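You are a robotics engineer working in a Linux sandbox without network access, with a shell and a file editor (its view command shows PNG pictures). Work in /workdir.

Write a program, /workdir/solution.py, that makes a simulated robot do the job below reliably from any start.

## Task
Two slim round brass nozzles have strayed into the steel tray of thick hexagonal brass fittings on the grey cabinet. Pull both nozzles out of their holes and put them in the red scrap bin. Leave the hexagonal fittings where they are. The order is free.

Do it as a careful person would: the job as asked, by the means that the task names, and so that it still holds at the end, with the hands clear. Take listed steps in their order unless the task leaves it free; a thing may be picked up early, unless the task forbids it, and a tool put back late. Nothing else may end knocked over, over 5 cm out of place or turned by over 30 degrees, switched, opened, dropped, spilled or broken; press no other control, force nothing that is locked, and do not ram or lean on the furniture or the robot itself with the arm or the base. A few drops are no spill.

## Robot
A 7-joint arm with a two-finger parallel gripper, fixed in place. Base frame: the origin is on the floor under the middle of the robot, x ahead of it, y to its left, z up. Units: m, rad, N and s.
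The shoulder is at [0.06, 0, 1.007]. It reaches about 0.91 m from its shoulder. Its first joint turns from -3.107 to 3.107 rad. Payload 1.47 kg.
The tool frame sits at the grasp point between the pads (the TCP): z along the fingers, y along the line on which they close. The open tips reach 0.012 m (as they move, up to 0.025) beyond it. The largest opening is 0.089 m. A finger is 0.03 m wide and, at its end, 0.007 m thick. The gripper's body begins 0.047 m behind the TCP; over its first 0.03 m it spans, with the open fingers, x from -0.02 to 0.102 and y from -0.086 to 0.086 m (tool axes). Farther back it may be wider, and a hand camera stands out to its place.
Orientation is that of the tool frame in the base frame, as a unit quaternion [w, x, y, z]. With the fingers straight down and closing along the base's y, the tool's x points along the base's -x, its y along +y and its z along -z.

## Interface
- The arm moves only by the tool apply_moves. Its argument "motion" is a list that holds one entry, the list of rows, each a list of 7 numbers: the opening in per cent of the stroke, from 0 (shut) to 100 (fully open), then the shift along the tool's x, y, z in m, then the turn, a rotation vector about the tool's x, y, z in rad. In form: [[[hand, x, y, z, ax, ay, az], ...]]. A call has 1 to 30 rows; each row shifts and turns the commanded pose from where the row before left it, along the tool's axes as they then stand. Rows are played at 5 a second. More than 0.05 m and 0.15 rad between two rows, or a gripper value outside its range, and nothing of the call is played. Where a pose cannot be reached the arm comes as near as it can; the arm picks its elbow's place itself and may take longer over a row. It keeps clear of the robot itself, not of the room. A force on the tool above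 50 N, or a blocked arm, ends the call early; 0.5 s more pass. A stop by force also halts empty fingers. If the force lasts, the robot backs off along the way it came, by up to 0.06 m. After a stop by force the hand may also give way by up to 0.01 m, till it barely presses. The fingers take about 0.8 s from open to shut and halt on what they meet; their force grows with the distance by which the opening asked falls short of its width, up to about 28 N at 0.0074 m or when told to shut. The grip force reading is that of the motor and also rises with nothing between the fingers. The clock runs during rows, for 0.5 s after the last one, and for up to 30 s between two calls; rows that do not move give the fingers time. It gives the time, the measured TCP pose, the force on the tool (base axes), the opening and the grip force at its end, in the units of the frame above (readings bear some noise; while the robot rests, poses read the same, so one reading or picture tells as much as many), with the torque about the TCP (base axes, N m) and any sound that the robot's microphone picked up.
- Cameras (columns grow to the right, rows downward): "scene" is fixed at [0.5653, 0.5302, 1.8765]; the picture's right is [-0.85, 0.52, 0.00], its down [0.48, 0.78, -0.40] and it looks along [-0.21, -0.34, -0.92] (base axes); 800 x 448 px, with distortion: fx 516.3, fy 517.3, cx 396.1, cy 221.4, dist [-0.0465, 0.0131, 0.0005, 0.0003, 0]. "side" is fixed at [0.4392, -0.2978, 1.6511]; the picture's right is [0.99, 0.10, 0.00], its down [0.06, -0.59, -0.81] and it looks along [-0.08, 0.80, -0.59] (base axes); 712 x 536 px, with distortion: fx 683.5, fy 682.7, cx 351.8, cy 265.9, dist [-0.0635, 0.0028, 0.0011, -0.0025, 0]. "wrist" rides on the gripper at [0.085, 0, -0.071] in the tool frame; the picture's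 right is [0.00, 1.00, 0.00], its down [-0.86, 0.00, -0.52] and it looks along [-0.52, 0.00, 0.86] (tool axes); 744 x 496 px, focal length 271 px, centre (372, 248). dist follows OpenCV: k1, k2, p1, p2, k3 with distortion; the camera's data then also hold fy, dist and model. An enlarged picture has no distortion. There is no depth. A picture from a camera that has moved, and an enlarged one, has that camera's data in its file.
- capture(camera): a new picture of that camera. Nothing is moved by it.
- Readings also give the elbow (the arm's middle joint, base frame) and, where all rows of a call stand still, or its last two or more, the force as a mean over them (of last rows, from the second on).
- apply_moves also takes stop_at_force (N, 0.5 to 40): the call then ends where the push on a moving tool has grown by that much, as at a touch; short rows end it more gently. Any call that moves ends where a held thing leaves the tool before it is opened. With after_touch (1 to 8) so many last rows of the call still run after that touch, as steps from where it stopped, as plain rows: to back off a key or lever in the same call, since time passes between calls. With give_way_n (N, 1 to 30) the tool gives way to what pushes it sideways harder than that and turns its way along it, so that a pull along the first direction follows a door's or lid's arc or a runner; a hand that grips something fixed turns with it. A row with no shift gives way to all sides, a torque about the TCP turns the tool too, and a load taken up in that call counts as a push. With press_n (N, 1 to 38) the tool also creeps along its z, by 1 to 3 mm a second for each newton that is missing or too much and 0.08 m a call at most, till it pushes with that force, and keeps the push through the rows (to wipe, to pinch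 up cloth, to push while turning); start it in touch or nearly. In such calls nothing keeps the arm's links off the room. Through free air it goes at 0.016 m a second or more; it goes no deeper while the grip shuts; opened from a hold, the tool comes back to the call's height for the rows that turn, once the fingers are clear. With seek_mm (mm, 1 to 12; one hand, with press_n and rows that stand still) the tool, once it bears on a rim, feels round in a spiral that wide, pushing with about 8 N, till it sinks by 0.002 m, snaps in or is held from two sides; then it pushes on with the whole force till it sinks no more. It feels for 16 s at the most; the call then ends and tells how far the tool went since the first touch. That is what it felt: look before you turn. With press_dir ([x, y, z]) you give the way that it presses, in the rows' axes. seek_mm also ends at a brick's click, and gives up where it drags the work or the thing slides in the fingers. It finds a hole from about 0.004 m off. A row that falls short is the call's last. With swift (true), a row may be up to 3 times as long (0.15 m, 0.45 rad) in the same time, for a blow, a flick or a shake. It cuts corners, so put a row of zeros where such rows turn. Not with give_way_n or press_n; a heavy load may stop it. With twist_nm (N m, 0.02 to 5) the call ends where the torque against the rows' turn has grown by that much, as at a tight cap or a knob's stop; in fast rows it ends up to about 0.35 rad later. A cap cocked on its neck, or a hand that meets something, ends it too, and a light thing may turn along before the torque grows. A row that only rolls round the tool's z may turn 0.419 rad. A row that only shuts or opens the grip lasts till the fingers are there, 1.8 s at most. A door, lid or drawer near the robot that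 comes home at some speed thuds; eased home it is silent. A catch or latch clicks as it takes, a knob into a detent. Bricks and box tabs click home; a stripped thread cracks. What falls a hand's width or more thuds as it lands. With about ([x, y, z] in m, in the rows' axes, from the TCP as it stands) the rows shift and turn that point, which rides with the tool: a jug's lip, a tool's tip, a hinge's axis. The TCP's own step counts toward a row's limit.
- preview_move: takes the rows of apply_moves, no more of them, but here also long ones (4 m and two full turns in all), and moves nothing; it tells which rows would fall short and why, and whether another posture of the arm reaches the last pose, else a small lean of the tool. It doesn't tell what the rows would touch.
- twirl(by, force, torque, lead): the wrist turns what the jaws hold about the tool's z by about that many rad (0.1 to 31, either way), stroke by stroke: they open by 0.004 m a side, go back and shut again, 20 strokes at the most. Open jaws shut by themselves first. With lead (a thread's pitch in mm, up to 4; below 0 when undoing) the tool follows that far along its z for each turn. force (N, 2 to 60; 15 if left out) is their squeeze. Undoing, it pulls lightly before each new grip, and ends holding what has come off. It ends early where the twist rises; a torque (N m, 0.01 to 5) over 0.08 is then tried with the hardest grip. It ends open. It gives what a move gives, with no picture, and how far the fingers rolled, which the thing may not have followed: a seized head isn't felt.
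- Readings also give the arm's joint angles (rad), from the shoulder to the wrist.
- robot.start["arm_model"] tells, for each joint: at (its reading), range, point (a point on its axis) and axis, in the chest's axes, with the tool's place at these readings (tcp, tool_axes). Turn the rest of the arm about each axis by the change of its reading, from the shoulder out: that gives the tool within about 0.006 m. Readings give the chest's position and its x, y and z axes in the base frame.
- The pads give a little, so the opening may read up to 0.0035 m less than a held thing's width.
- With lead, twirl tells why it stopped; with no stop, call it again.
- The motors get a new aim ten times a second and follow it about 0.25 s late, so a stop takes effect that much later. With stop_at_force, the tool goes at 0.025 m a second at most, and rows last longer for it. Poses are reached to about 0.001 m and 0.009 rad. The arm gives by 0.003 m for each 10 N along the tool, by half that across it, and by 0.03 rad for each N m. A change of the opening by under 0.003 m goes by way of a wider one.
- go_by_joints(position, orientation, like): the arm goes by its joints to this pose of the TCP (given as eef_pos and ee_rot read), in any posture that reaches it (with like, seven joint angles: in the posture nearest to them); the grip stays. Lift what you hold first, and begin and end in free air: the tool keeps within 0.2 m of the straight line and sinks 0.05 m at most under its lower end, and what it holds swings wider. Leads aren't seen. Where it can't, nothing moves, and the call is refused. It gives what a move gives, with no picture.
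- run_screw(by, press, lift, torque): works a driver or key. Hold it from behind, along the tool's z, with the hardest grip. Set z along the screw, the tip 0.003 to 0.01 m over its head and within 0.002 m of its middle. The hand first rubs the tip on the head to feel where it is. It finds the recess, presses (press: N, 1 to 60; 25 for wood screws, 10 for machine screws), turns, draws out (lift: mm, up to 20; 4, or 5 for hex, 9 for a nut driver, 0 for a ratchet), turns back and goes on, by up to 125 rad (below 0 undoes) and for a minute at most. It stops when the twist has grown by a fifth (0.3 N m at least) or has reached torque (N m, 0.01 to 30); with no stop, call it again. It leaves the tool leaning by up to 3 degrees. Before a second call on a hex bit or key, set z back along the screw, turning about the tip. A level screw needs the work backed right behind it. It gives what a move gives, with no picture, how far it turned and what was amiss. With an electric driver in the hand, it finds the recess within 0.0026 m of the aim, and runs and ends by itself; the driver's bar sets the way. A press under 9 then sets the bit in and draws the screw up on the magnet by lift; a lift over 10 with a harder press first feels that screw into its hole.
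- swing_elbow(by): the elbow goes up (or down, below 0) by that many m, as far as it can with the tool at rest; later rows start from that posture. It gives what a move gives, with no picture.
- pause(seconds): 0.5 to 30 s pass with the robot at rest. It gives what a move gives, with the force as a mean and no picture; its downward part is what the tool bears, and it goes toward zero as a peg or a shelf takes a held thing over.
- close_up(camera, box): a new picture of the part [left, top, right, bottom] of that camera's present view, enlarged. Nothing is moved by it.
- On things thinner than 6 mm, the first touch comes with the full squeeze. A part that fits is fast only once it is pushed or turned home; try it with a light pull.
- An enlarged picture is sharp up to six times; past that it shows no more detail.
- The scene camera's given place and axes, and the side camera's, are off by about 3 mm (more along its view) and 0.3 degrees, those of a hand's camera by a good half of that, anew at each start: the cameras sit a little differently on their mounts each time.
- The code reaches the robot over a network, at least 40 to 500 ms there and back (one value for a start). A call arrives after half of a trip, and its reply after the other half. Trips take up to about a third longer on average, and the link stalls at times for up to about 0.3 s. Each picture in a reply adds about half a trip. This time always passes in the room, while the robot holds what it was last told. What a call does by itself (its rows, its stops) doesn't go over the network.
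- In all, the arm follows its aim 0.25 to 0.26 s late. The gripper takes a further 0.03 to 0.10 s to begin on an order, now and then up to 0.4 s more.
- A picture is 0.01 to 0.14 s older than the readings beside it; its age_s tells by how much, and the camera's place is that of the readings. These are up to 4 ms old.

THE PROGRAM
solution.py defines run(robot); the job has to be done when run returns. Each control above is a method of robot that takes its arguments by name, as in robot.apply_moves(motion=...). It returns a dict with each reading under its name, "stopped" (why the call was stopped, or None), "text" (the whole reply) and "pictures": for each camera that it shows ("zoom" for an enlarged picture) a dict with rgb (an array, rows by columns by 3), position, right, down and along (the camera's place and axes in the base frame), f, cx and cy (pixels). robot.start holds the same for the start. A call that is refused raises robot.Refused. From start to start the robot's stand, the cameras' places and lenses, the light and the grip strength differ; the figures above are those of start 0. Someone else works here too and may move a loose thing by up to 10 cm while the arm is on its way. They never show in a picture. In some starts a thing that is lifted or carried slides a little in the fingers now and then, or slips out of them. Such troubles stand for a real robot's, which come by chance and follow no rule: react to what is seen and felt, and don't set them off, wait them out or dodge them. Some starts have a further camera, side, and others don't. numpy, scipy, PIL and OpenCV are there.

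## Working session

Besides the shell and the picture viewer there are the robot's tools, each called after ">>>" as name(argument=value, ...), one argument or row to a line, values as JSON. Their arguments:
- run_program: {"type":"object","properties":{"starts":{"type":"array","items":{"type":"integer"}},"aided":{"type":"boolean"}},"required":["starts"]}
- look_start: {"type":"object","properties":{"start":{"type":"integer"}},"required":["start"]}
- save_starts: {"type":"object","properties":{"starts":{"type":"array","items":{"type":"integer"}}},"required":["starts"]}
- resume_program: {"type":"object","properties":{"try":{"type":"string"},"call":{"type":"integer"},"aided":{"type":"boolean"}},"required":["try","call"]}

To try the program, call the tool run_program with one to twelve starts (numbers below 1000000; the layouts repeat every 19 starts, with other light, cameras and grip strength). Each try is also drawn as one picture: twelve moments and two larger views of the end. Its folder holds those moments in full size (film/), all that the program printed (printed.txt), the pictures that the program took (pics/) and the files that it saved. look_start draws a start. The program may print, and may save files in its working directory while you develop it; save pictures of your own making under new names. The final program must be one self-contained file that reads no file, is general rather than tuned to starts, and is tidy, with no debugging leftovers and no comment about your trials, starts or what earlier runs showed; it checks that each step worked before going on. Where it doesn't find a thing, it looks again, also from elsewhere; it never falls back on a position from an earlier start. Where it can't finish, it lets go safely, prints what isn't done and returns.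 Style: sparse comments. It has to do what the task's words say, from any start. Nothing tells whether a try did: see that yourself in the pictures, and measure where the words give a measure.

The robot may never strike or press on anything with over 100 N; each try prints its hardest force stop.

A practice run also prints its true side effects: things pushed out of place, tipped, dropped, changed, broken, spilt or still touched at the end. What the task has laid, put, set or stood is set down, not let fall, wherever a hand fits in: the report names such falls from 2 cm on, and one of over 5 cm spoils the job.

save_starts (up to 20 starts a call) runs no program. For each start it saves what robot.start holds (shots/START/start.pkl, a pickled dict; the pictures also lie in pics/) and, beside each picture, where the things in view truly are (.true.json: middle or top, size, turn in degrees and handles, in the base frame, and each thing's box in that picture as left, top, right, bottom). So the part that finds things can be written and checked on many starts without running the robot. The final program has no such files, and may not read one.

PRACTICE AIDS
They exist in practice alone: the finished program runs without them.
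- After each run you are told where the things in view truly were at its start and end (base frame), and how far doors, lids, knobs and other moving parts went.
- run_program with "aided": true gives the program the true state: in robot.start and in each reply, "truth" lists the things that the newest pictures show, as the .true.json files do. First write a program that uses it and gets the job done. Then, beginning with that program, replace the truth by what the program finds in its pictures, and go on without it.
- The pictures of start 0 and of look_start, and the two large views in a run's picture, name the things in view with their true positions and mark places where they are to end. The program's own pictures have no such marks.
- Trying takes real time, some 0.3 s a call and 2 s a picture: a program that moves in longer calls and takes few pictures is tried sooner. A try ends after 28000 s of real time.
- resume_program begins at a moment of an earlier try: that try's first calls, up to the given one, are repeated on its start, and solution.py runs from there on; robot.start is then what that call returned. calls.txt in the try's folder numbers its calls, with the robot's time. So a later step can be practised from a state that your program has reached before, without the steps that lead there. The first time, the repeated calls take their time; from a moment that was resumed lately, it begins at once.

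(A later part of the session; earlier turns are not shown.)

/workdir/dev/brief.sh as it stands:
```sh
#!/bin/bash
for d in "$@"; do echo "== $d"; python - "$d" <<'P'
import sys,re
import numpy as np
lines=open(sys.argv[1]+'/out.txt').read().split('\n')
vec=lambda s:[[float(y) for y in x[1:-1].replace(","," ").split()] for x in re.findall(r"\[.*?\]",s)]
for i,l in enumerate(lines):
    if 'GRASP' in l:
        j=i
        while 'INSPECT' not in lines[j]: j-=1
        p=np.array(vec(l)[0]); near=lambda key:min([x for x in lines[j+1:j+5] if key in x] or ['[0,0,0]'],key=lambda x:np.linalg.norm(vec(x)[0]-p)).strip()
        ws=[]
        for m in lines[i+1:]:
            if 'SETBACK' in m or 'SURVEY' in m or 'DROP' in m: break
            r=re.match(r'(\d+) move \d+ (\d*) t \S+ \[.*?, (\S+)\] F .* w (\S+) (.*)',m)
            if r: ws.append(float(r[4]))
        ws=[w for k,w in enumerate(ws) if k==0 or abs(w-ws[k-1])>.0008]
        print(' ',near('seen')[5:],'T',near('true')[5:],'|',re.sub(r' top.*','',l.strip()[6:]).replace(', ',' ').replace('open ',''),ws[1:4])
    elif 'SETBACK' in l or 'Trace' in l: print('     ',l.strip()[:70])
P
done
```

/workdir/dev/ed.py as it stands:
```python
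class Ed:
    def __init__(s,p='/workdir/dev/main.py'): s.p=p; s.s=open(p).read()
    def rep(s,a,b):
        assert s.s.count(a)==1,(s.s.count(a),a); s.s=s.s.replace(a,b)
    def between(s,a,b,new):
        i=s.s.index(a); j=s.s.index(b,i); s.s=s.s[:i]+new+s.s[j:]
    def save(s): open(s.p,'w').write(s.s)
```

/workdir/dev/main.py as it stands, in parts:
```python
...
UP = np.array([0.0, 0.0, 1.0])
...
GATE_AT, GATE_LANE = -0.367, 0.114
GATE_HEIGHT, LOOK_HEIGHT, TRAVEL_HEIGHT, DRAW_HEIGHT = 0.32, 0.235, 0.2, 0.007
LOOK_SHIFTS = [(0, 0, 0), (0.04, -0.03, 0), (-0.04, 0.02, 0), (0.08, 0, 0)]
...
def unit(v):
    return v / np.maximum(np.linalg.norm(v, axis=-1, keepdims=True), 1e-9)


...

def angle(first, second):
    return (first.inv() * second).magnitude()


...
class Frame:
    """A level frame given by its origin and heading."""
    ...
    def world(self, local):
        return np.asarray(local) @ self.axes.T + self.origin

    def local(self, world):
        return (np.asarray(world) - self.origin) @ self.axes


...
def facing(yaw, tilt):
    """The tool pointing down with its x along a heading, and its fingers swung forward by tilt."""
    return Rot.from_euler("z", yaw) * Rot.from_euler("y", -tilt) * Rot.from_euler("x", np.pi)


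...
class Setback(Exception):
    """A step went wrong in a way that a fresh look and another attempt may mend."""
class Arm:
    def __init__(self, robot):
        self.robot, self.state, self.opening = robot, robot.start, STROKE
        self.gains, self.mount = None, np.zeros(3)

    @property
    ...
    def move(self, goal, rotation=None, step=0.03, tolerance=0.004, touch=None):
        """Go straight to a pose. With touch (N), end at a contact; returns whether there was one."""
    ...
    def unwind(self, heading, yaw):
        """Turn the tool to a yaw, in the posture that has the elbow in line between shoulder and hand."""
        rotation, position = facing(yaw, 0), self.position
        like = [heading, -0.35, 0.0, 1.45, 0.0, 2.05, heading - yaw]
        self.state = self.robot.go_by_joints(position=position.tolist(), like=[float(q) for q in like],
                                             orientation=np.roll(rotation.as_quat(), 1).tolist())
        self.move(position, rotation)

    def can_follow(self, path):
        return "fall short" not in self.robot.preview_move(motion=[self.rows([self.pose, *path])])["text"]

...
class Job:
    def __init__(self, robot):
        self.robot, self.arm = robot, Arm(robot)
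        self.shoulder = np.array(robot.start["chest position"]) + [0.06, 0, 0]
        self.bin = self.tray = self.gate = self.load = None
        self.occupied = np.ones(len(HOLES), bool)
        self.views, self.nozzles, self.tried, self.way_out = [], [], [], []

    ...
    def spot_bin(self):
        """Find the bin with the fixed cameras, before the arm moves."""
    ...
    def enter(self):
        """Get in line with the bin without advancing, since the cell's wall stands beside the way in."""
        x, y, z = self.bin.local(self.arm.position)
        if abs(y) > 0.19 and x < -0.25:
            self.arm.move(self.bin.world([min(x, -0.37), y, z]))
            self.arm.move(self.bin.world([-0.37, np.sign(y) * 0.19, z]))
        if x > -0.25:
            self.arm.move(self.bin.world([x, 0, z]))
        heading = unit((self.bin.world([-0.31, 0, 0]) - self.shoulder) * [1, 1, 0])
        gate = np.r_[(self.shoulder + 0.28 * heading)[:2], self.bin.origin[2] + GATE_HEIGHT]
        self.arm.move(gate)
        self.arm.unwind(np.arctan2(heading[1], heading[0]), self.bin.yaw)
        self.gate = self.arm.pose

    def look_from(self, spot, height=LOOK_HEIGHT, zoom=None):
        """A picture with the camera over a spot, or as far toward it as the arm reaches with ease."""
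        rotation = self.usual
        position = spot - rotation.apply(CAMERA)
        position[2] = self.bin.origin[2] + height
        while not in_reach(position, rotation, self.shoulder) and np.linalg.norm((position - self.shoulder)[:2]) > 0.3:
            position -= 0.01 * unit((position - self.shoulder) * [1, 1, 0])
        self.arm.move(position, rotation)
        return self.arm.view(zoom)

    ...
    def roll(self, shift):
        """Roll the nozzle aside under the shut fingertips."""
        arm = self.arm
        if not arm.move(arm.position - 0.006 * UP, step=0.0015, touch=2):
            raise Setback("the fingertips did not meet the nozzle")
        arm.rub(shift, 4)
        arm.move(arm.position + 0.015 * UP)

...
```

>>> run_program(
  starts=[103,165,147,156,101,114],
  aided=true,
)

```text
start 103: the program ran to its end; ended at 138 s after 66 calls; force stops 0; side effects: none; picture: runs/020_start103/film.png
truly, at the start (base frame, m): brass nozzle middle [0.461, 0.465, 0.979], turned -135.0 degrees; scrap bin middle [0.543, 0.303, 1.028], turned -45.0 degrees; brass nozzle middle [0.382, 0.387, 0.979], turned -135.0 degrees
truly, at the end (base frame, m): brass nozzle middle [0.563, 0.323, 0.995], turned -135.0 degrees; scrap bin middle [0.543, 0.303, 1.028], turned -45.0 degrees; brass nozzle middle [0.532, 0.292, 0.995], turned -135.0 degrees
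Both nozzles are in the scrap bin.

start 165: the program ran to its end; ended at 140 s after 65 calls; force stops 0; side effects: none; picture: runs/020_start165/film.png
truly, at the start (base frame, m): brass nozzle middle [0.567, 0.501, 0.979], turned -135.0 degrees; scrap bin middle [0.649, 0.338, 1.028], turned -45.0 degrees; brass nozzle middle [0.489, 0.422, 0.979], turned -135.0 degrees
truly, at the end (base frame, m): brass nozzle middle [0.669, 0.359, 0.995], turned -134.0 degrees; scrap bin middle [0.649, 0.338, 1.028], turned -45.0 degrees; brass nozzle middle [0.638, 0.327, 0.995], turned -135.0 degrees
Both nozzles are in the scrap bin.

start 147: the program ran to its end; ended at 157 s after 70 calls; force stops 0; side effects: none; picture: runs/020_start147/film.png
truly, at the start (base frame, m): brass nozzle middle [0.461, 0.536, 0.979], turned -135.0 degrees; scrap bin middle [0.543, 0.373, 1.028], turned -45.0 degrees; brass nozzle middle [0.383, 0.457, 0.979], turned -135.0 degrees
truly, at the end (base frame, m): brass nozzle middle [0.53, 0.363, 0.995], turned -135.0 degrees; scrap bin middle [0.543, 0.373, 1.028], turned -45.0 degrees; brass nozzle middle [0.562, 0.394, 0.995], turned -135.0 degrees
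Both nozzles are in the scrap bin.

start 156: the program ran to its end; ended at 147 s after 71 calls; force stops 0; side effects: none; picture: runs/020_start156/film.png
truly, at the start (base frame, m): brass nozzle middle [0.461, 0.465, 0.979], turned -135.0 degrees; scrap bin middle [0.543, 0.303, 1.028], turned -45.0 degrees; brass nozzle middle [0.382, 0.387, 0.979], turned -135.0 degrees; brass fitting middle [0.513, 0.517, 0.979], turned 98.0 degrees; brass fitting middle [0.538, 0.492, 0.979], turned -22.0 degrees
truly, at the end (base frame, m): brass nozzle middle [0.533, 0.289, 0.995], turned -136.0 degrees; scrap bin middle [0.543, 0.303, 1.028], turned -45.0 degrees; brass nozzle middle [0.563, 0.323, 0.995], turned -133.0 degrees
Both nozzles are in the scrap bin.

start 101: the program ran to its end; ended at 320 s after 163 calls; force stops 0; side effects: none; picture: runs/020_start101/film.png
truly, at the start (base frame, m): brass nozzle middle [0.567, 0.501, 0.979], turned -135.0 degrees; scrap bin middle [0.649, 0.338, 1.028], turned -45.0 degrees; brass nozzle middle [0.489, 0.422, 0.979], turned -135.0 degrees
truly, at the end (base frame, m): brass nozzle middle [0.628, 0.317, 0.981], turned -37.0 degrees; scrap bin middle [0.649, 0.338, 1.028], turned -45.0 degrees; brass nozzle middle [0.676, 0.364, 0.981], turned 110.0 degrees
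Setback: the nozzle slipped out of the fingers
Setback: the nozzle slipped out of the fingers
Setback: the nozzle slipped out of the fingers
Setback: the nozzle slipped out of the fingers
Both nozzles are in the scrap bin.

start 114: the program ran to its end; ended at 26 s after 13 calls; force stops 0; side effects: none; picture: runs/020_start114/film.png
truly, at the start (base frame, m): brass nozzle middle [0.461, 0.465, 0.979], turned -135.0 degrees; scrap bin middle [0.543, 0.303, 1.028], turned -45.0 degrees; brass nozzle middle [0.382, 0.387, 0.979], turned -135.0 degrees
truly, at the end (base frame, m): brass nozzle middle [0.461, 0.465, 0.979], turned -135.0 degrees; scrap bin middle [0.543, 0.303, 1.028], turned -45.0 degrees; brass nozzle middle [0.382, 0.387, 0.979], turned -135.0 degrees
truly, parts that move: reject lid switch plunger slides from 0 (shut) to 8 (open) mm: -0 at the start, -0 to -0 on the way, -0 at the end
Setback: the arm met something
Setback: the arm met something
Setback: the arm met something
Setback: the arm met something
Not done: 0 of 2 nozzles were last seen in the scrap bin.
```

```bash
cd /workdir; cat runs/020_start114/out.txt | cut -c1-260; grep -H "joints" runs/020*/out.txt | cut -c1-220; grep -H "close_up" runs/020_start1{65,01}/out.txt | cut -c1-200; dev/brief.sh runs/020_start101 runs/020_start165
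```

```text
   (spot_bin 6.4s)
1 move 3  t 4.5 [-0.2534, -0.1744, 1.2844] F [0.6, 0.1, -0.4] w 0.0887  
2 joints t 9.1 [-0.2531, -0.1749, 1.2844] [-1.452, -0.792, 0.613, 1.368, 0.62, 2.363, -1.309] elbow [-0.3678, 0.0733, 1.2441] None
3 move 1  t 9.9 [-0.2533, -0.1747, 1.2844] F [0.2, -0.3, -0.3] w 0.0887  
4 move 2  t 11.0 [-0.2533, -0.1747, 1.2844] F [-0.1, 0.7, -0.6] w 0.0887  
5 move 11  t 13.1 [-0.0948, -0.1739, 1.2417] F [-0.1, 0.1, 0.3] w 0.0887 stopped in row 8: the arm was blocked (forearm on something outside); the commanded pose i 
      q [-1.482, -0.923, 0.766, 1.508, 1.086, 2.101, -1.028] elbow [-0.3387, 0.0922, 1.2149]
   SETBACK the arm met something
6 move 2  t 14.2 [-0.0948, -0.1741, 1.2418] F [0.4, 0.5, 0.1] w 0.0887  
7 move 7  t 16.2 [-0.0705, -0.1729, 1.2419] F [0.0, 0.3, 0.2] w 0.0887 stopped in row 3: the arm was blocked (forearm on something outside); the commanded pose i 
      q [-1.401, -0.848, 0.841, 1.506, 1.056, 1.976, -0.96] elbow [-0.3574, 0.0911, 1.2289]
   SETBACK the arm met something
8 move 2  t 17.2 [-0.0707, -0.173, 1.2419] F [0.0, -0.3, 0.6] w 0.0887  
9 move 3  t 18.5 [-0.0053, -0.1633, 1.2049] F [0.9, -0.3, 0.9] w 0.0887  
10 move 1  t 20.3 [-0.0054, -0.1639, 1.2031] F [0.1, -0.8, 0.2] w 0.0887 stopped in row 1: the arm was blocked (forearm on something outside); the commanded pose i 
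      q [-1.246, -0.916, 0.913, 1.754, 1.216, 1.639, -0.908] elbow [-0.3695, 0.1279, 1.2087]
   SETBACK the arm met something
11 move 2  t 21.4 [-0.0054, -0.164, 1.2031] F [0.4, 0.2, 0.2] w 0.0887  
12 move 5  t 22.7 [0.0359, -0.1664, 1.2033] F [-0.1, 0.1, 0.1] w 0.0887 stopped in row 4: the arm was blocked (forearm on something outside); the commanded pose i 
      q [-1.344, -0.876, 1.04, 1.623, 1.234, 1.592, -0.857] elbow [-0.3529, 0.1047, 1.2145]
   SETBACK the arm met something
13 move 11  t 25.6 [-0.2526, -0.1748, 1.2849] F [0.8, -0.7, 1.3] w 0.0887  
runs/020_start101/out.txt:2 joints t 7.3 [-0.3554, -0.1283, 1.2896] [0.291, -0.365, 0.0, 1.417, -0.003, 2.087, -0.503] elbow [-0.6519, 0.0302, 1.2987] None
runs/020_start103/out.txt:2 joints t 8.5 [-0.2546, -0.1788, 1.2867] [0.281, -0.368, 0.007, 1.431, 0.002, 2.082, -0.508] elbow [-0.549, -0.0205, 1.2982] None
runs/020_start114/out.txt:2 joints t 9.1 [-0.2531, -0.1749, 1.2844] [-1.452, -0.792, 0.613, 1.368, 0.62, 2.363, -1.309] elbow [-0.3678, 0.0733, 1.2441] None
runs/020_start147/out.txt:4 joints t 11.5 [-0.2811, -0.1693, 1.2866] [0.546, -0.372, -0.016, 1.435, -0.009, 2.077, -0.26] elbow [-0.6101, -0.082, 1.2991] None
runs/020_start156/out.txt:3 joints t 11.5 [-0.2521, -0.1747, 1.289] [0.302, -0.363, 0.003, 1.417, 0.003, 2.087, -0.48] elbow [-0.5481, -0.02, 1.3004] None
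runs/020_start165/out.txt:2 joints t 9.1 [-0.3543, -0.1235, 1.2885] [0.269, -0.368, 0.023, 1.424, 0.009, 2.087, -0.489] elbow [-0.6492, 0.0367, 1.2993] None
runs/020_start165/out.txt:12 close_up 4 q [0.639, 0.454, 0.208] elbow [-0.4278, -0.0082, 1.2489]
runs/020_start165/out.txt:16 close_up 5 q [0.663, 0.421, 0.145] elbow [-0.4339, -0.0075, 1.2545]
runs/020_start165/out.txt:39 close_up 10 q [0.534, 0.009, 0.244] elbow [-0.5485, 0.0022, 1.2978]
runs/020_start165/out.txt:43 close_up 11 q [0.531, 0.031, 0.251] elbow [-0.5401, 0.0024, 1.2988]
runs/020_start101/out.txt:12 close_up 4 q [0.651, 0.45, 0.19] elbow [-0.4272, -0.0069, 1.249]
runs/020_start101/out.txt:16 close_up 5 q [0.628, 0.417, 0.187] elbow [-0.4358, -0.0087, 1.2514]
runs/020_start101/out.txt:32 close_up 9 q [0.515, 0.009, 0.258] elbow [-0.5442, 0.0064, 1.2979]
runs/020_start101/out.txt:37 close_up 10 q [0.513, 0.03, 0.265] elbow [-0.5373, 0.0033, 1.2979]
runs/020_start101/out.txt:55 close_up 14 q [0.513, -0.148, 0.239] elbow [-0.5894, 0.0151, 1.3027]
runs/020_start101/out.txt:57 close_up 15 q [0.548, 0.215, 0.272] elbow [-0.487, -0.0087, 1.2782]
runs/020_start101/out.txt:61 close_up 16 q [0.621, 0.565, 0.264] elbow [-0.4019, -0.0148, 1.2272]
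runs/020_start101/out.txt:87 close_up 21 q [0.492, 0.031, 0.291] elbow [-0.5417, 0.0011, 1.2993]
runs/020_start101/out.txt:89 close_up 22 q [0.59, 0.45, 0.288] elbow [-0.428, -0.0127, 1.2486]
runs/020_start101/out.txt:94 close_up 23 q [0.581, 0.487, 0.283] elbow [-0.4197, -0.0187, 1.2397]
runs/020_start101/out.txt:110 close_up 27 q [0.447, 0.038, 0.344] elbow [-0.5375, -0.001, 1.2966]
runs/020_start101/out.txt:112 close_up 28 q [0.555, 0.445, 0.339] elbow [-0.4308, -0.0162, 1.2486]
runs/020_start101/out.txt:117 close_up 29 q [0.606, 0.646, 0.323] elbow [-0.3864, -0.0166, 1.2114]
runs/020_start101/out.txt:134 close_up 33 q [0.412, -0.072, 0.354] elbow [-0.5687, 0.012, 1.3018]
runs/020_start101/out.txt:136 close_up 34 q [0.489, 0.321, 0.375] elbow [-0.4632, -0.018, 1.2728]
runs/020_start101/out.txt:140 close_up 35 q [0.286, 0.197, 0.49] elbow [-0.5015, -0.0215, 1.2843]
== runs/020_start101
  [0.1104, 0.0001, 0.9781] [0.0, 0.0, 1.0] 0.82 T [0.111, 0.0007, 0.979] 0 | 3.05 [0.1058 0.0001 1.0038] x [0.86 0.0 0.52] z [0.52 0.0 -0.86] 0.04 0.016  [0.0158, 0.0]
      SETBACK the nozzle slipped out of the fingers
  [0.0005, -0.0007, 0.9824] [0.0, 0.0, 1.0] 0.86 T [0.0, 0.0, 0.979] 0 | 2.99 [-0.0041 -0.0007 1.0081] x [0.86 0.0 0.52] z [0.52 0.0 -0.86] 0.03 0.016  [0.0155, 0.0]
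      SETBACK the nozzle slipped out of the fingers
  [0.0266, 0.0014, 0.9766] [1.0, 0.01, -0.04] 0.9 T [0.0269, 0.0014, 0.977] 90 | 2.47 [0.0196 0.0013 0.9948] x [1.0 0.01 0.0] z [0.0 0.0 -1.0] 0.036 0.022  [0.0218, 0.0337, 0.0885]
  [0.0778, 0.003, 0.9749] [-1.0, -0.02, -0.04] 0.91 T [0.0785, 0.0035, 0.976] 97 | 2.16 [0.0869 0.0033 0.9974] x [0.93 0.02 0.36] z [0.36 0.0 -0.93] 0.036 0.022  [0.0215, 0.0002]
      SETBACK the nozzle slipped out of the fingers
  [0.0787, 0.0041, 0.9741] [-1.0, -0.05, -0.03] 0.91 T [0.0792, 0.0042, 0.976] 97 | 1.77 [0.0586 0.0032 0.9935] x [0.99 0.05 0.1] z [0.1 0.0 -0.99] 0.03 0.016  [0.0153, 0.0001]
      SETBACK the nozzle slipped out of the fingers
  [0.0503, 0.0039, 0.9757] [-0.93, -0.16, -0.33] 0.93 T [0.0516, 0.0049, 0.976] 109 | 2.16 [0.0517 0.0022 0.9996] x [0.75 0.1 0.65] z [0.63 0.19 -0.75] 0.036 0.022  [0.0223, 0.0341, 0.0888]
== runs/020_start165
  [0.1112, 0.0005, 0.978] [0.0, 0.0, 1.0] 0.81 T [0.111, 0.0007, 0.979] 0 | 3.02 [0.1066 0.0005 1.0037] x [0.86 0.0 0.52] z [0.52 0.0 -0.86] 0.04 0.016  [0.0157, 0.0286, 0.0887]
  [0.0009, 0.0009, 0.9788] [0.0, 0.0, 1.0] 0.86 T [0.0, 0.0, 0.979] 0 | 2.99 [-0.0038 0.0009 1.0045] x [0.86 0.0 0.52] z [0.52 0.0 -0.86] 0.03 0.016  [0.0157, 0.0282, 0.0888]
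```

View /workdir/runs/020_start114/film.png

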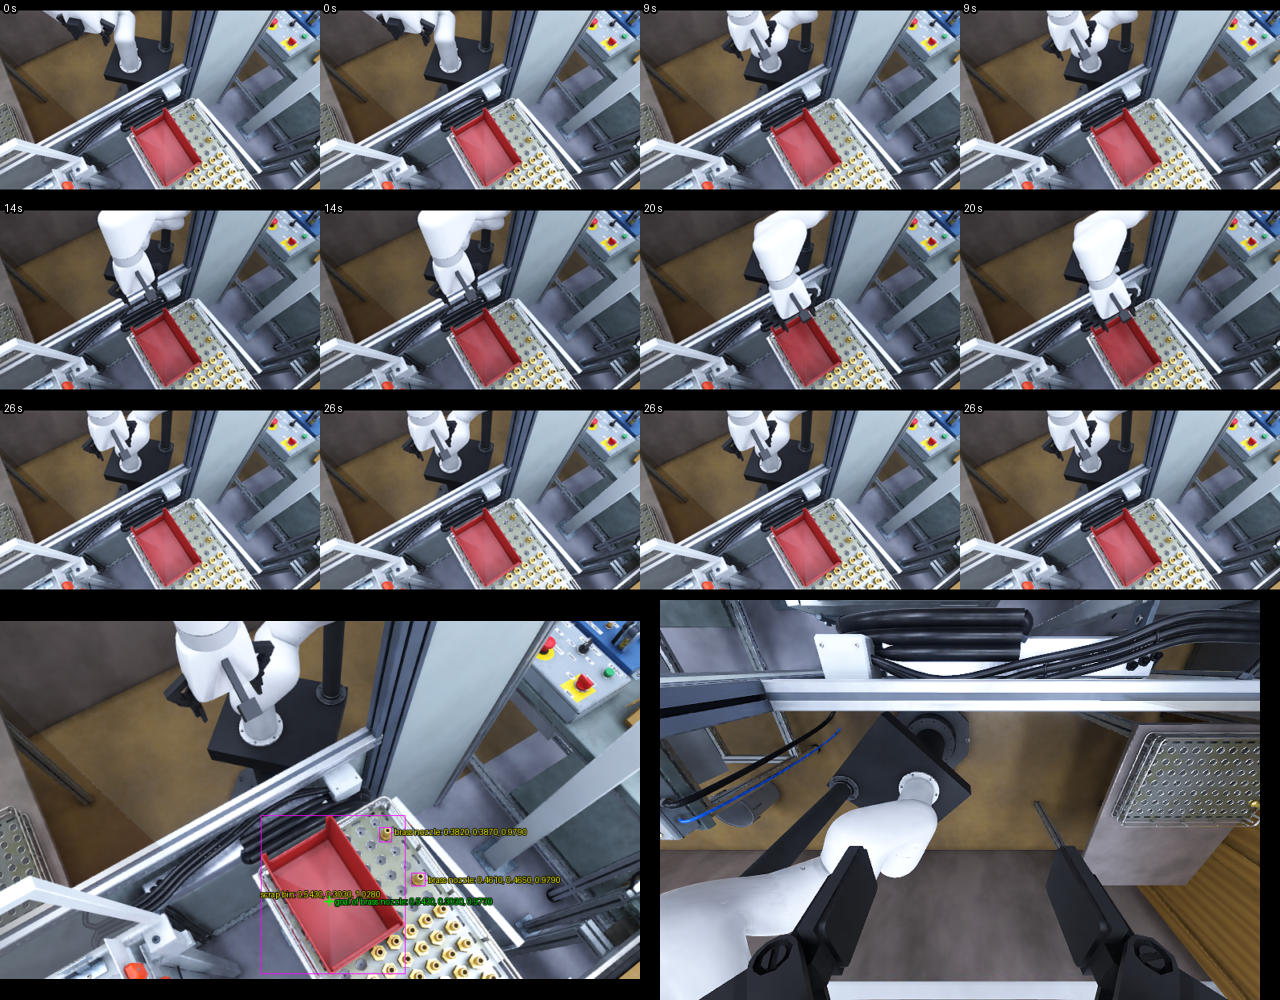

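```bash
cd /workdir/dev; python - <<'P'
from ed import Ed
e=Ed()
e.rep("side * chords for side in (-1, 0, 1)])","t * chords for t in np.linspace(-1, 1, 9)])")
e.save()
P
cat main.py > ../solution.py; cat >> ../solution.py <<'P'

def run(robot):
    job = Job(robot)
    job.spot_bin()
    f = robot.go_by_joints
    def spy(**k):
        print(job.arm.state['joint angles'], k)
        r = f(**k); print(r['text'][:600]); return r
    class R:
        def __getattr__(s, n): return spy if n == 'go_by_joints' else getattr(robot, n)
    job.arm.robot = R()
    job.enter()
    h = job.arm.position - job.shoulder
    job.arm.unwind(np.arctan2(h[1], h[0]), job.bin.yaw)
P
```

```text
(no output)
```

>>> run_program(
  starts=[114],
  aided=true,
)

```text
start 114: the program ran to its end; ended at 11 s after 5 calls; force stops 0; side effects: none; picture: runs/021_start114/film.png
truly, at the start (base frame, m): brass nozzle middle [0.461, 0.465, 0.979], turned -135.0 degrees; scrap bin middle [0.543, 0.303, 1.028], turned -45.0 degrees; brass nozzle middle [0.382, 0.387, 0.979], turned -135.0 degrees
truly, at the end (base frame, m): brass nozzle middle [0.461, 0.465, 0.979], turned -135.0 degrees; scrap bin middle [0.543, 0.303, 1.028], turned -45.0 degrees; brass nozzle middle [0.382, 0.387, 0.979], turned -135.0 degrees
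[1.808, -0.677, -0.628, 1.398, -0.499, 2.258, -2.18] {'position': [0.3263, 0.0832, 1.2849], 'like': [0.3072312870079961, -0.35, 0.0, 1.45, 0.0, 2.05, -6.76277620455514], 'orientation': [-5.655460701760828e-17, -0.9236068237304632, -0.3833411472285817, -2.3472875446747843e-17]}
time: 7.8
eef_pos: [0.3264, 0.0829, 1.2852]
ee_rot: [-0.002, 0.924, 0.383, -0.001]
force: [0.4, -0.3, -0.3]
wrist_torque: [0.0, 0.06, -0.01]
width: 0.0887
gripper_force: 0.1
joint angles: [-1.45, -0.787, 0.613, 1.367, 0.62, 2.363, -1.307]
elbow: [0.0681, 0.1808, 1.247]
chest position: [-0.0001, 0.0, 1.007]
chest axes: [[1.0, 0.0, 0.0], [0.0, 1.0, 0.0], [0.0, 0.0, 1.0]]
[-1.447, -0.796, 0.609, 1.372, 0.614, 2.358, -1.311] {'position': [0.3261, 0.0836, 1.2846], 'like': [0.304188620735363, -0.35, 0.0, 1.45, 0.0, 2.05, -6.765818870827772], 'orientation': [-5.655460701760828e-17, -0.9236068237304632, -0.3833411472285817, -2.3472875446747843e-17]}
time: 10.3
eef_pos: [0.3216, 0.0853, 1.2876]
ee_rot: [0.003, 0.922, 0.387, 0.006]
force: [0.2, -0.5, -1.0]
wrist_torque: [-0.04, 0.03, 0.02]
width: 0.0887
gripper_force: 0.0
joint angles: [-1.943, -1.004, 0.414, 1.29, 0.862, 2.662, -1.703]
elbow: [0.1599, 0.1978, 1.2016]
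the forearm leant on something, up to 18 N
chest position: [-0.0002, 0.0, 1.007]
chest axes: [[1.0, 0.0, 0.0], [0.0, 1.0, 0.0], [0.0, 0.0, 1.0]]
stops so far: 1
stopped: the arm was blocked (forearm on something outside); the commanded pose is now the measured one
```

```bash
cd /workdir/dev; python - <<'P'
from ed import Ed
e=Ed()
e.between('''    def unwind(''','''    def can_follow(''','''    def unwind(self, heading, yaw):
        """Turn the tool to a yaw, in the posture that has the elbow in line between shoulder and hand."""
        position, rotation = self.position, facing(yaw, 0)
        posture = np.r_[heading, UPRIGHT_ARM, (heading - yaw + np.pi) % (2 * np.pi) - np.pi]
        for _ in range(2):
            self.state = self.robot.go_by_joints(position=position.tolist(), like=posture.tolist(),
                                                 orientation=np.roll(rotation.as_quat(), 1).tolist())
            if abs(self.state["joint angles"] - posture).max() < 0.5:
                return
        raise Setback("the arm did not get into its working posture")

''')
e.rep("GATE_AT, GATE_LANE = -0.367, 0.114\n","UPRIGHT_ARM = (-0.35, 0.0, 1.45, 0.0, 2.05)\nGATE_AT, GATE_LANE = -0.367, 0.114\n")
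e.save()
P
cat main.py > ../solution.py; cat >> ../solution.py <<'P'

def run(robot):
    job = Job(robot)
    job.spot_bin()
    def wrap(n):
        def spy(**k):
            r = getattr(robot, n)(**k)
            if 'leant' in r['text'] or r['stopped']: print('!!', n, r['text'][-300:])
            return r
        return spy
    class R:
        def __getattr__(s, n): return wrap(n)
    job.arm.robot = R()
    job.enter()
    print(job.arm.state['joint angles'])
P
```

```text
(no output)
```

>>> run_program(
  starts=[114,137,142,167,144,80,148,121,58,60,57,52],
  aided=true,
)

```text
start 114: the program ran to its end; ended at 7 s after 2 calls; force stops 0; side effects: none; picture: runs/022_start114/film.png
truly, at the start (base frame, m): brass nozzle middle [0.461, 0.465, 0.979], turned -135.0 degrees; scrap bin middle [0.543, 0.303, 1.028], turned -45.0 degrees; brass nozzle middle [0.382, 0.387, 0.979], turned -135.0 degrees
truly, at the end (base frame, m): brass nozzle middle [0.461, 0.465, 0.979], turned -135.0 degrees; scrap bin middle [0.543, 0.303, 1.028], turned -45.0 degrees; brass nozzle middle [0.382, 0.387, 0.979], turned -135.0 degrees
[0.311, -0.379, 0.0, 1.449, -0.003, 2.072, -0.478]

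start 137: the program ran to its end; ended at 9 s after 2 calls; force stops 0; side effects: none; picture: runs/022_start137/film.png
truly, at the start (base frame, m): brass nozzle middle [0.461, 0.465, 0.979], turned -135.0 degrees; scrap bin middle [0.543, 0.303, 1.028], turned -45.0 degrees; brass nozzle middle [0.382, 0.387, 0.979], turned -135.0 degrees
truly, at the end (base frame, m): brass nozzle middle [0.461, 0.465, 0.979], turned -135.0 degrees; scrap bin middle [0.543, 0.303, 1.028], turned -45.0 degrees; brass nozzle middle [0.382, 0.387, 0.979], turned -135.0 degrees
[0.272, -0.365, 0.003, 1.412, 0.0, 2.091, -0.527]

start 142: the program ran to its end; ended at 8 s after 2 calls; force stops 0; side effects: none; picture: runs/022_start142/film.png
truly, at the start (base frame, m): brass nozzle middle [0.496, 0.501, 0.979], turned -135.0 degrees; scrap bin middle [0.578, 0.338, 1.028], turned -45.0 degrees; brass nozzle middle [0.418, 0.422, 0.979], turned -135.0 degrees
truly, at the end (base frame, m): brass nozzle middle [0.496, 0.501, 0.979], turned -135.0 degrees; scrap bin middle [0.578, 0.338, 1.028], turned -45.0 degrees; brass nozzle middle [0.418, 0.422, 0.979], turned -135.0 degrees
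[0.365, -0.375, 0.009, 1.438, 0.002, 2.075, -0.408]

start 167: the program ran to its end; ended at 8 s after 2 calls; force stops 0; side effects: none; picture: runs/022_start167/film.png
truly, at the start (base frame, m): brass nozzle middle [0.496, 0.501, 0.979], turned -135.0 degrees; scrap bin middle [0.578, 0.338, 1.028], turned -45.0 degrees; brass nozzle middle [0.418, 0.422, 0.979], turned -135.0 degrees
truly, at the end (base frame, m): brass nozzle middle [0.496, 0.501, 0.979], turned -135.0 degrees; scrap bin middle [0.578, 0.338, 1.028], turned -45.0 degrees; brass nozzle middle [0.418, 0.422, 0.979], turned -135.0 degrees
[0.36, -0.363, 0.021, 1.424, 0.009, 2.08, -0.401]

start 144: the program ran to its end; ended at 10 s after 4 calls; force stops 0; side effects: none; picture: runs/022_start144/film.png
truly, at the start (base frame, m): brass nozzle middle [0.461, 0.536, 0.979], turned -135.0 degrees; scrap bin middle [0.543, 0.373, 1.028], turned -45.0 degrees; brass nozzle middle [0.382, 0.458, 0.979], turned -135.0 degrees
truly, at the end (base frame, m): brass nozzle middle [0.461, 0.536, 0.979], turned -135.0 degrees; scrap bin middle [0.543, 0.373, 1.028], turned -45.0 degrees; brass nozzle middle [0.382, 0.458, 0.979], turned -135.0 degrees
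[0.55, -0.351, -0.014, 1.389, -0.009, 2.103, -0.253]

start 80: the program crashed; ended at 10 s after 4 calls; force stops 2, the hardest at 61 N; side effects: none; picture: runs/022_start80/film.png
truly, at the start (base frame, m): brass nozzle middle [0.461, 0.465, 0.979], turned -135.0 degrees; scrap bin middle [0.543, 0.303, 1.028], turned -45.0 degrees; brass nozzle middle [0.382, 0.387, 0.979], turned -135.0 degrees; brass fitting middle [0.513, 0.517, 0.979], turned 98.0 degrees; brass fitting middle [0.538, 0.492, 0.979], turned -22.0 degrees; brass fitting middle [0.565, 0.466, 0.979], turned 47.0 degrees; brass fitting middle [0.538, 0.544, 0.979], turned 164.0 degrees
truly, at the end (base frame, m): brass nozzle middle [0.461, 0.465, 0.979], turned -135.0 degrees; scrap bin middle [0.543, 0.303, 1.028], turned -45.0 degrees; brass nozzle middle [0.382, 0.387, 0.979], turned -135.0 degrees
!! go_by_joints 026]
chest position: [-0.0003, -0.0004, 1.007]
chest axes: [[1.0, 0.0, 0.0002], [0.0, 1.0, 0.0005], [-0.0002, -0.0005, 1.0]]
stops so far: 1, the hardest at 50 N
stopped: the force on the tool passed its limit at 50 N (the readings are from after the stop); the commanded pose is now the measured one
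!! go_by_joints hest position: [0.0002, -0.0004, 1.007]
chest axes: [[1.0, -0.0001, -0.0003], [0.0001, 1.0, 0.0005], [0.0003, -0.0005, 1.0]]
stops so far: 2, the hardest at 61 N
stopped: the force on the tool passed its limit at 61 N (the readings are from after the stop); the commanded pose is now the measured one
Traceback (most recent call last):
  File "solution.py", line 1127, in run
    job.enter()
    ~~~~~~~~~^^
  File "solution.py", line 871, in enter
    self.arm.unwind(np.arctan2(heading[1], heading[0]), self.bin.yaw)
    ~~~~~~~~~~~~~~~^^^^^^^^^^^^^^^^^^^^^^^^^^^^^^^^^^^^^^^^^^^^^^^^^^
  File "solution.py", line 778, in unwind
    raise Setback("the arm did not get into its working posture")
<run_path>.Setback: the arm did not get into its working posture

start 148: the program ran to its end; ended at 7 s after 2 calls; force stops 0; side effects: none; picture: runs/022_start148/film.png
truly, at the start (base frame, m): brass nozzle middle [0.496, 0.501, 0.979], turned -135.0 degrees; scrap bin middle [0.578, 0.338, 1.028], turned -45.0 degrees; brass nozzle middle [0.418, 0.422, 0.979], turned -135.0 degrees
truly, at the end (base frame, m): brass nozzle middle [0.496, 0.501, 0.979], turned -135.0 degrees; scrap bin middle [0.578, 0.338, 1.028], turned -45.0 degrees; brass nozzle middle [0.418, 0.422, 0.979], turned -135.0 degrees
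[0.424, -0.398, -0.012, 1.487, -0.009, 2.049, -0.375]

start 121: the program ran to its end; ended at 11 s after 4 calls; force stops 0; side effects: none; picture: runs/022_start121/film.png
truly, at the start (base frame, m): brass nozzle middle [0.461, 0.536, 0.979], turned -135.0 degrees; scrap bin middle [0.543, 0.373, 1.028], turned -45.0 degrees; brass nozzle middle [0.382, 0.458, 0.979], turned -135.0 degrees
truly, at the end (base frame, m): brass nozzle middle [0.461, 0.536, 0.979], turned -135.0 degrees; scrap bin middle [0.543, 0.373, 1.028], turned -45.0 degrees; brass nozzle middle [0.382, 0.458, 0.979], turned -135.0 degrees
[0.548, -0.351, -0.016, 1.388, -0.009, 2.107, -0.258]

start 58: the program ran to its end; ended at 7 s after 2 calls; force stops 0; side effects: none; picture: runs/022_start58/film.png
truly, at the start (base frame, m): brass nozzle middle [0.496, 0.501, 0.979], turned -135.0 degrees; scrap bin middle [0.578, 0.338, 1.028], turned -45.0 degrees; brass nozzle middle [0.418, 0.422, 0.979], turned -135.0 degrees
truly, at the end (base frame, m): brass nozzle middle [0.496, 0.501, 0.979], turned -135.0 degrees; scrap bin middle [0.578, 0.338, 1.028], turned -45.0 degrees; brass nozzle middle [0.418, 0.422, 0.979], turned -135.0 degrees
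[0.361, -0.398, 0.005, 1.491, 0.002, 2.047, -0.421]

start 60: the program ran to its end; ended at 7 s after 2 calls; force stops 0; side effects: none; picture: runs/022_start60/film.png
truly, at the start (base frame, m): brass nozzle middle [0.461, 0.536, 0.979], turned -135.0 degrees; scrap bin middle [0.543, 0.373, 1.028], turned -45.0 degrees; brass nozzle middle [0.382, 0.458, 0.979], turned -135.0 degrees
truly, at the end (base frame, m): brass nozzle middle [0.461, 0.536, 0.979], turned -135.0 degrees; scrap bin middle [0.543, 0.373, 1.028], turned -45.0 degrees; brass nozzle middle [0.382, 0.458, 0.979], turned -135.0 degrees
[0.559, -0.37, -0.005, 1.426, -0.005, 2.082, -0.227]

start 57: the program ran to its end; ended at 7 s after 2 calls; force stops 0; side effects: none; picture: runs/022_start57/film.png
truly, at the start (base frame, m): brass nozzle middle [0.461, 0.465, 0.979], turned -135.0 degrees; scrap bin middle [0.543, 0.303, 1.028], turned -45.0 degrees; brass nozzle middle [0.382, 0.387, 0.979], turned -135.0 degrees
truly, at the end (base frame, m): brass nozzle middle [0.461, 0.465, 0.979], turned -135.0 degrees; scrap bin middle [0.543, 0.303, 1.028], turned -45.0 degrees; brass nozzle middle [0.382, 0.387, 0.979], turned -135.0 degrees
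[0.316, -0.377, -0.012, 1.445, -0.009, 2.073, -0.485]

start 52: the program ran to its end; ended at 10 s after 4 calls; force stops 0; side effects: none; picture: runs/022_start52/film.png
truly, at the start (base frame, m): brass nozzle middle [0.461, 0.536, 0.979], turned -135.0 degrees; scrap bin middle [0.543, 0.373, 1.028], turned -45.0 degrees; brass nozzle middle [0.382, 0.458, 0.979], turned -135.0 degrees
truly, at the end (base frame, m): brass nozzle middle [0.461, 0.536, 0.979], turned -135.0 degrees; scrap bin middle [0.543, 0.373, 1.028], turned -45.0 degrees; brass nozzle middle [0.382, 0.458, 0.979], turned -135.0 degrees
[0.557, -0.36, -0.007, 1.405, 0.0, 2.098, -0.23]
```

View /workdir/runs/022_start80/film.png

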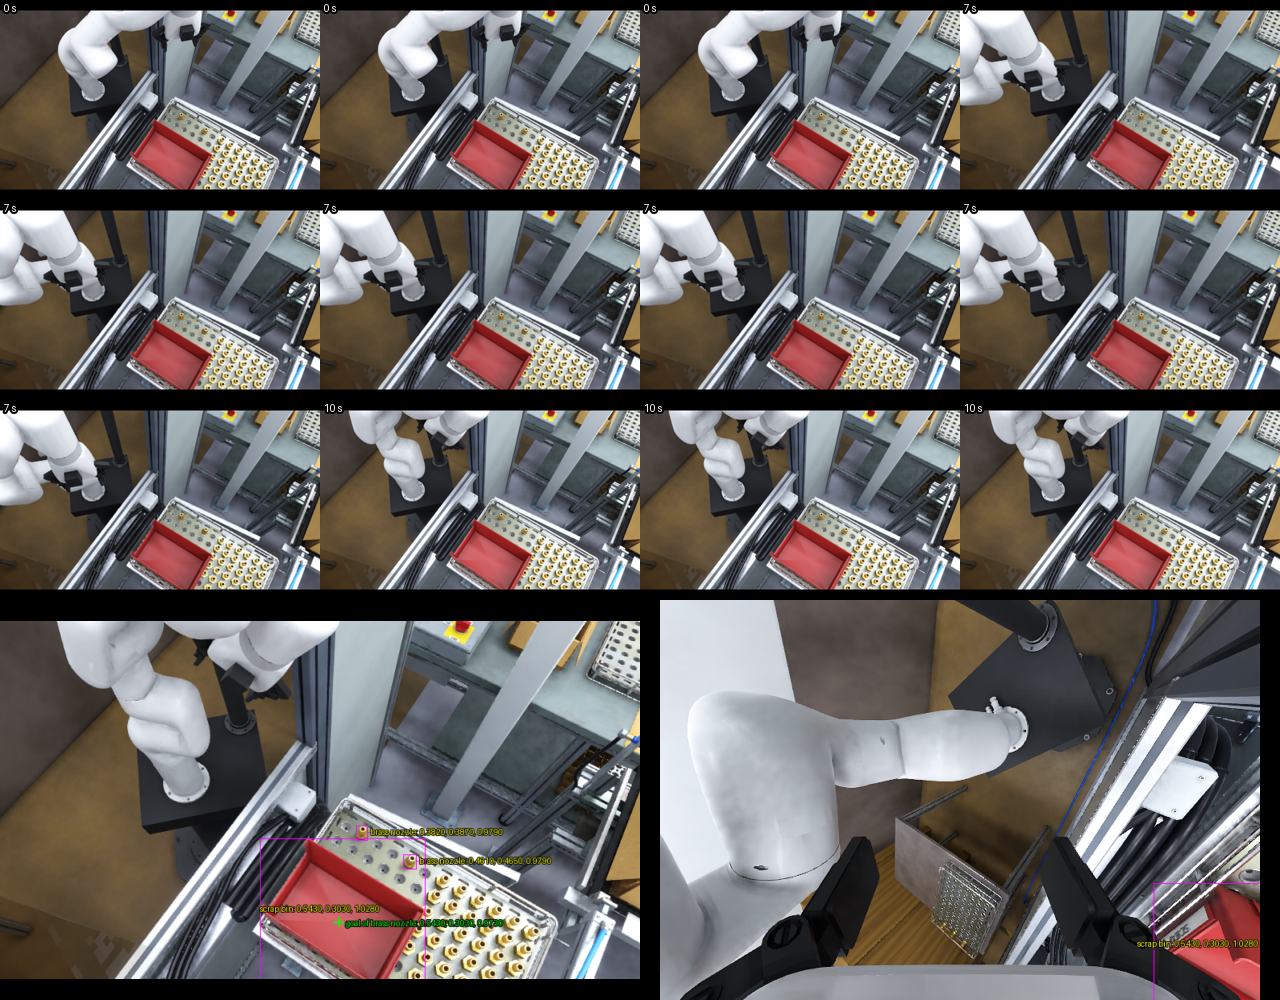

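```bash
cd /workdir/dev; python - <<'P'
from ed import Ed
e=Ed()
e.between('''    def unwind(''','''    def can_follow(''','''    def pose_at(self, joints):
        """The tool's pose at some joint angles, by the arm's model."""
        model = self.robot.start["arm_model"]
        position, rotation = np.array(model["tcp"]), Rot.from_matrix(np.transpose(model["tool_axes"]))
        for point, axis, change in list(zip(model["point"], model["axis"], joints - model["at"]))[::-1]:
            turn = Rot.from_rotvec(np.multiply(axis, change))
            position, rotation = point + turn.apply(position - point), turn * rotation
        return position + self.state["chest position"], rotation

    def unwind(self, yaw):
        """Go to the working posture with the tool at a yaw, in hops that keep the hand on its bearing."""
        def bearing(joints):
            return np.arctan2(*(self.pose_at(joints)[0] - self.shoulder)[1::-1])

        start = np.array(self.state["joint angles"])
        goal = np.r_[bearing(start), UPRIGHT_ARM, wrapped(bearing(start) - yaw)]
        hops = int(abs(goal - start)[:3].max() / 0.4) + 1
        for joints in np.linspace(start, goal, hops + 1)[1:]:
            joints[0] += wrapped(goal[0] - bearing(joints))
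            position, rotation = self.pose_at(joints)
            self.state = self.robot.go_by_joints(position=position.tolist(), like=joints.tolist(),
                                                 orientation=np.roll(rotation.as_quat(), 1).tolist())
            if self.state["stopped"] or abs(self.state["joint angles"] - joints).max() > 0.5:
                raise Setback("the arm did not get into its working posture")

''')
e.rep('''def angle(first, second):''','''def wrapped(turn):
    return (turn + np.pi) % (2 * np.pi) - np.pi


def angle(first, second):''')
e.rep('''        self.gains, self.mount = None, np.zeros(3)
''','''        self.shoulder = np.add(robot.start["chest position"], robot.start["arm_model"]["point"][0])
        self.gains, self.mount = None, np.zeros(3)
''')
e.rep('''        self.shoulder = np.array(robot.start["chest position"]) + [0.06, 0, 0]
''','''        self.shoulder = self.arm.shoulder
''')
e.between('''        if x > -0.25:
            self.arm.move(self.bin.world([x, 0, z]))''','''    def look_from(''','''        way_in = unit((self.bin.world([-0.31, 0, 0]) - self.shoulder) * [1, 1, 0])
        folded = self.shoulder + 0.28 * way_in + 0.28 * UP
        self.arm.move(folded if x < -0.25 else self.bin.world([x, 0, z]))
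        self.arm.unwind(self.bin.yaw)
        self.gate = self.arm.pose

''')
e.rep("GATE_HEIGHT, LOOK_HEIGHT, TRAVEL_HEIGHT, DRAW_HEIGHT = 0.32, 0.235, 0.2, 0.007","LOOK_HEIGHT, TRAVEL_HEIGHT, DRAW_HEIGHT = 0.235, 0.2, 0.007")
e.rep("UPRIGHT_ARM = (-0.35, 0.0, 1.45, 0.0, 2.05)","UPRIGHT_ARM = (-0.37, 0.0, 1.43, 0.0, 2.08)")
e.save()
P
cat main.py > ../solution.py; cat >> ../solution.py <<'P'

def run(robot):
    job = Job(robot)
    job.spot_bin()
    np.set_printoptions(suppress=True, precision=2)
    F = Frame(*job.bin.world([-.054, .171, 0])[:2], 0, job.bin.yaw)
    def dry(position, like, orientation):
        q0 = np.array(job.arm.state['joint angles'])
        P = [job.arm.pose_at(q) for q in np.linspace(q0, like, 5)]
        print(q0, F.local(P[0][0]), F.local(P[2][0]), 'z', P[2][1].apply(UP) @ F.axes)
        return {**job.arm.state, 'joint angles': like}
    class R:
        def __getattr__(s, n): return dry if n == 'go_by_joints' else getattr(robot, n)
    job.arm.robot = R()
    job.enter()
    q = np.array(job.arm.state['joint angles'])
    print(q, F.local(job.arm.pose_at(q)[0]), job.arm.pose_at(q)[1].as_matrix()[:, 0] @ F.axes)
P
```

```text
(no output)
```

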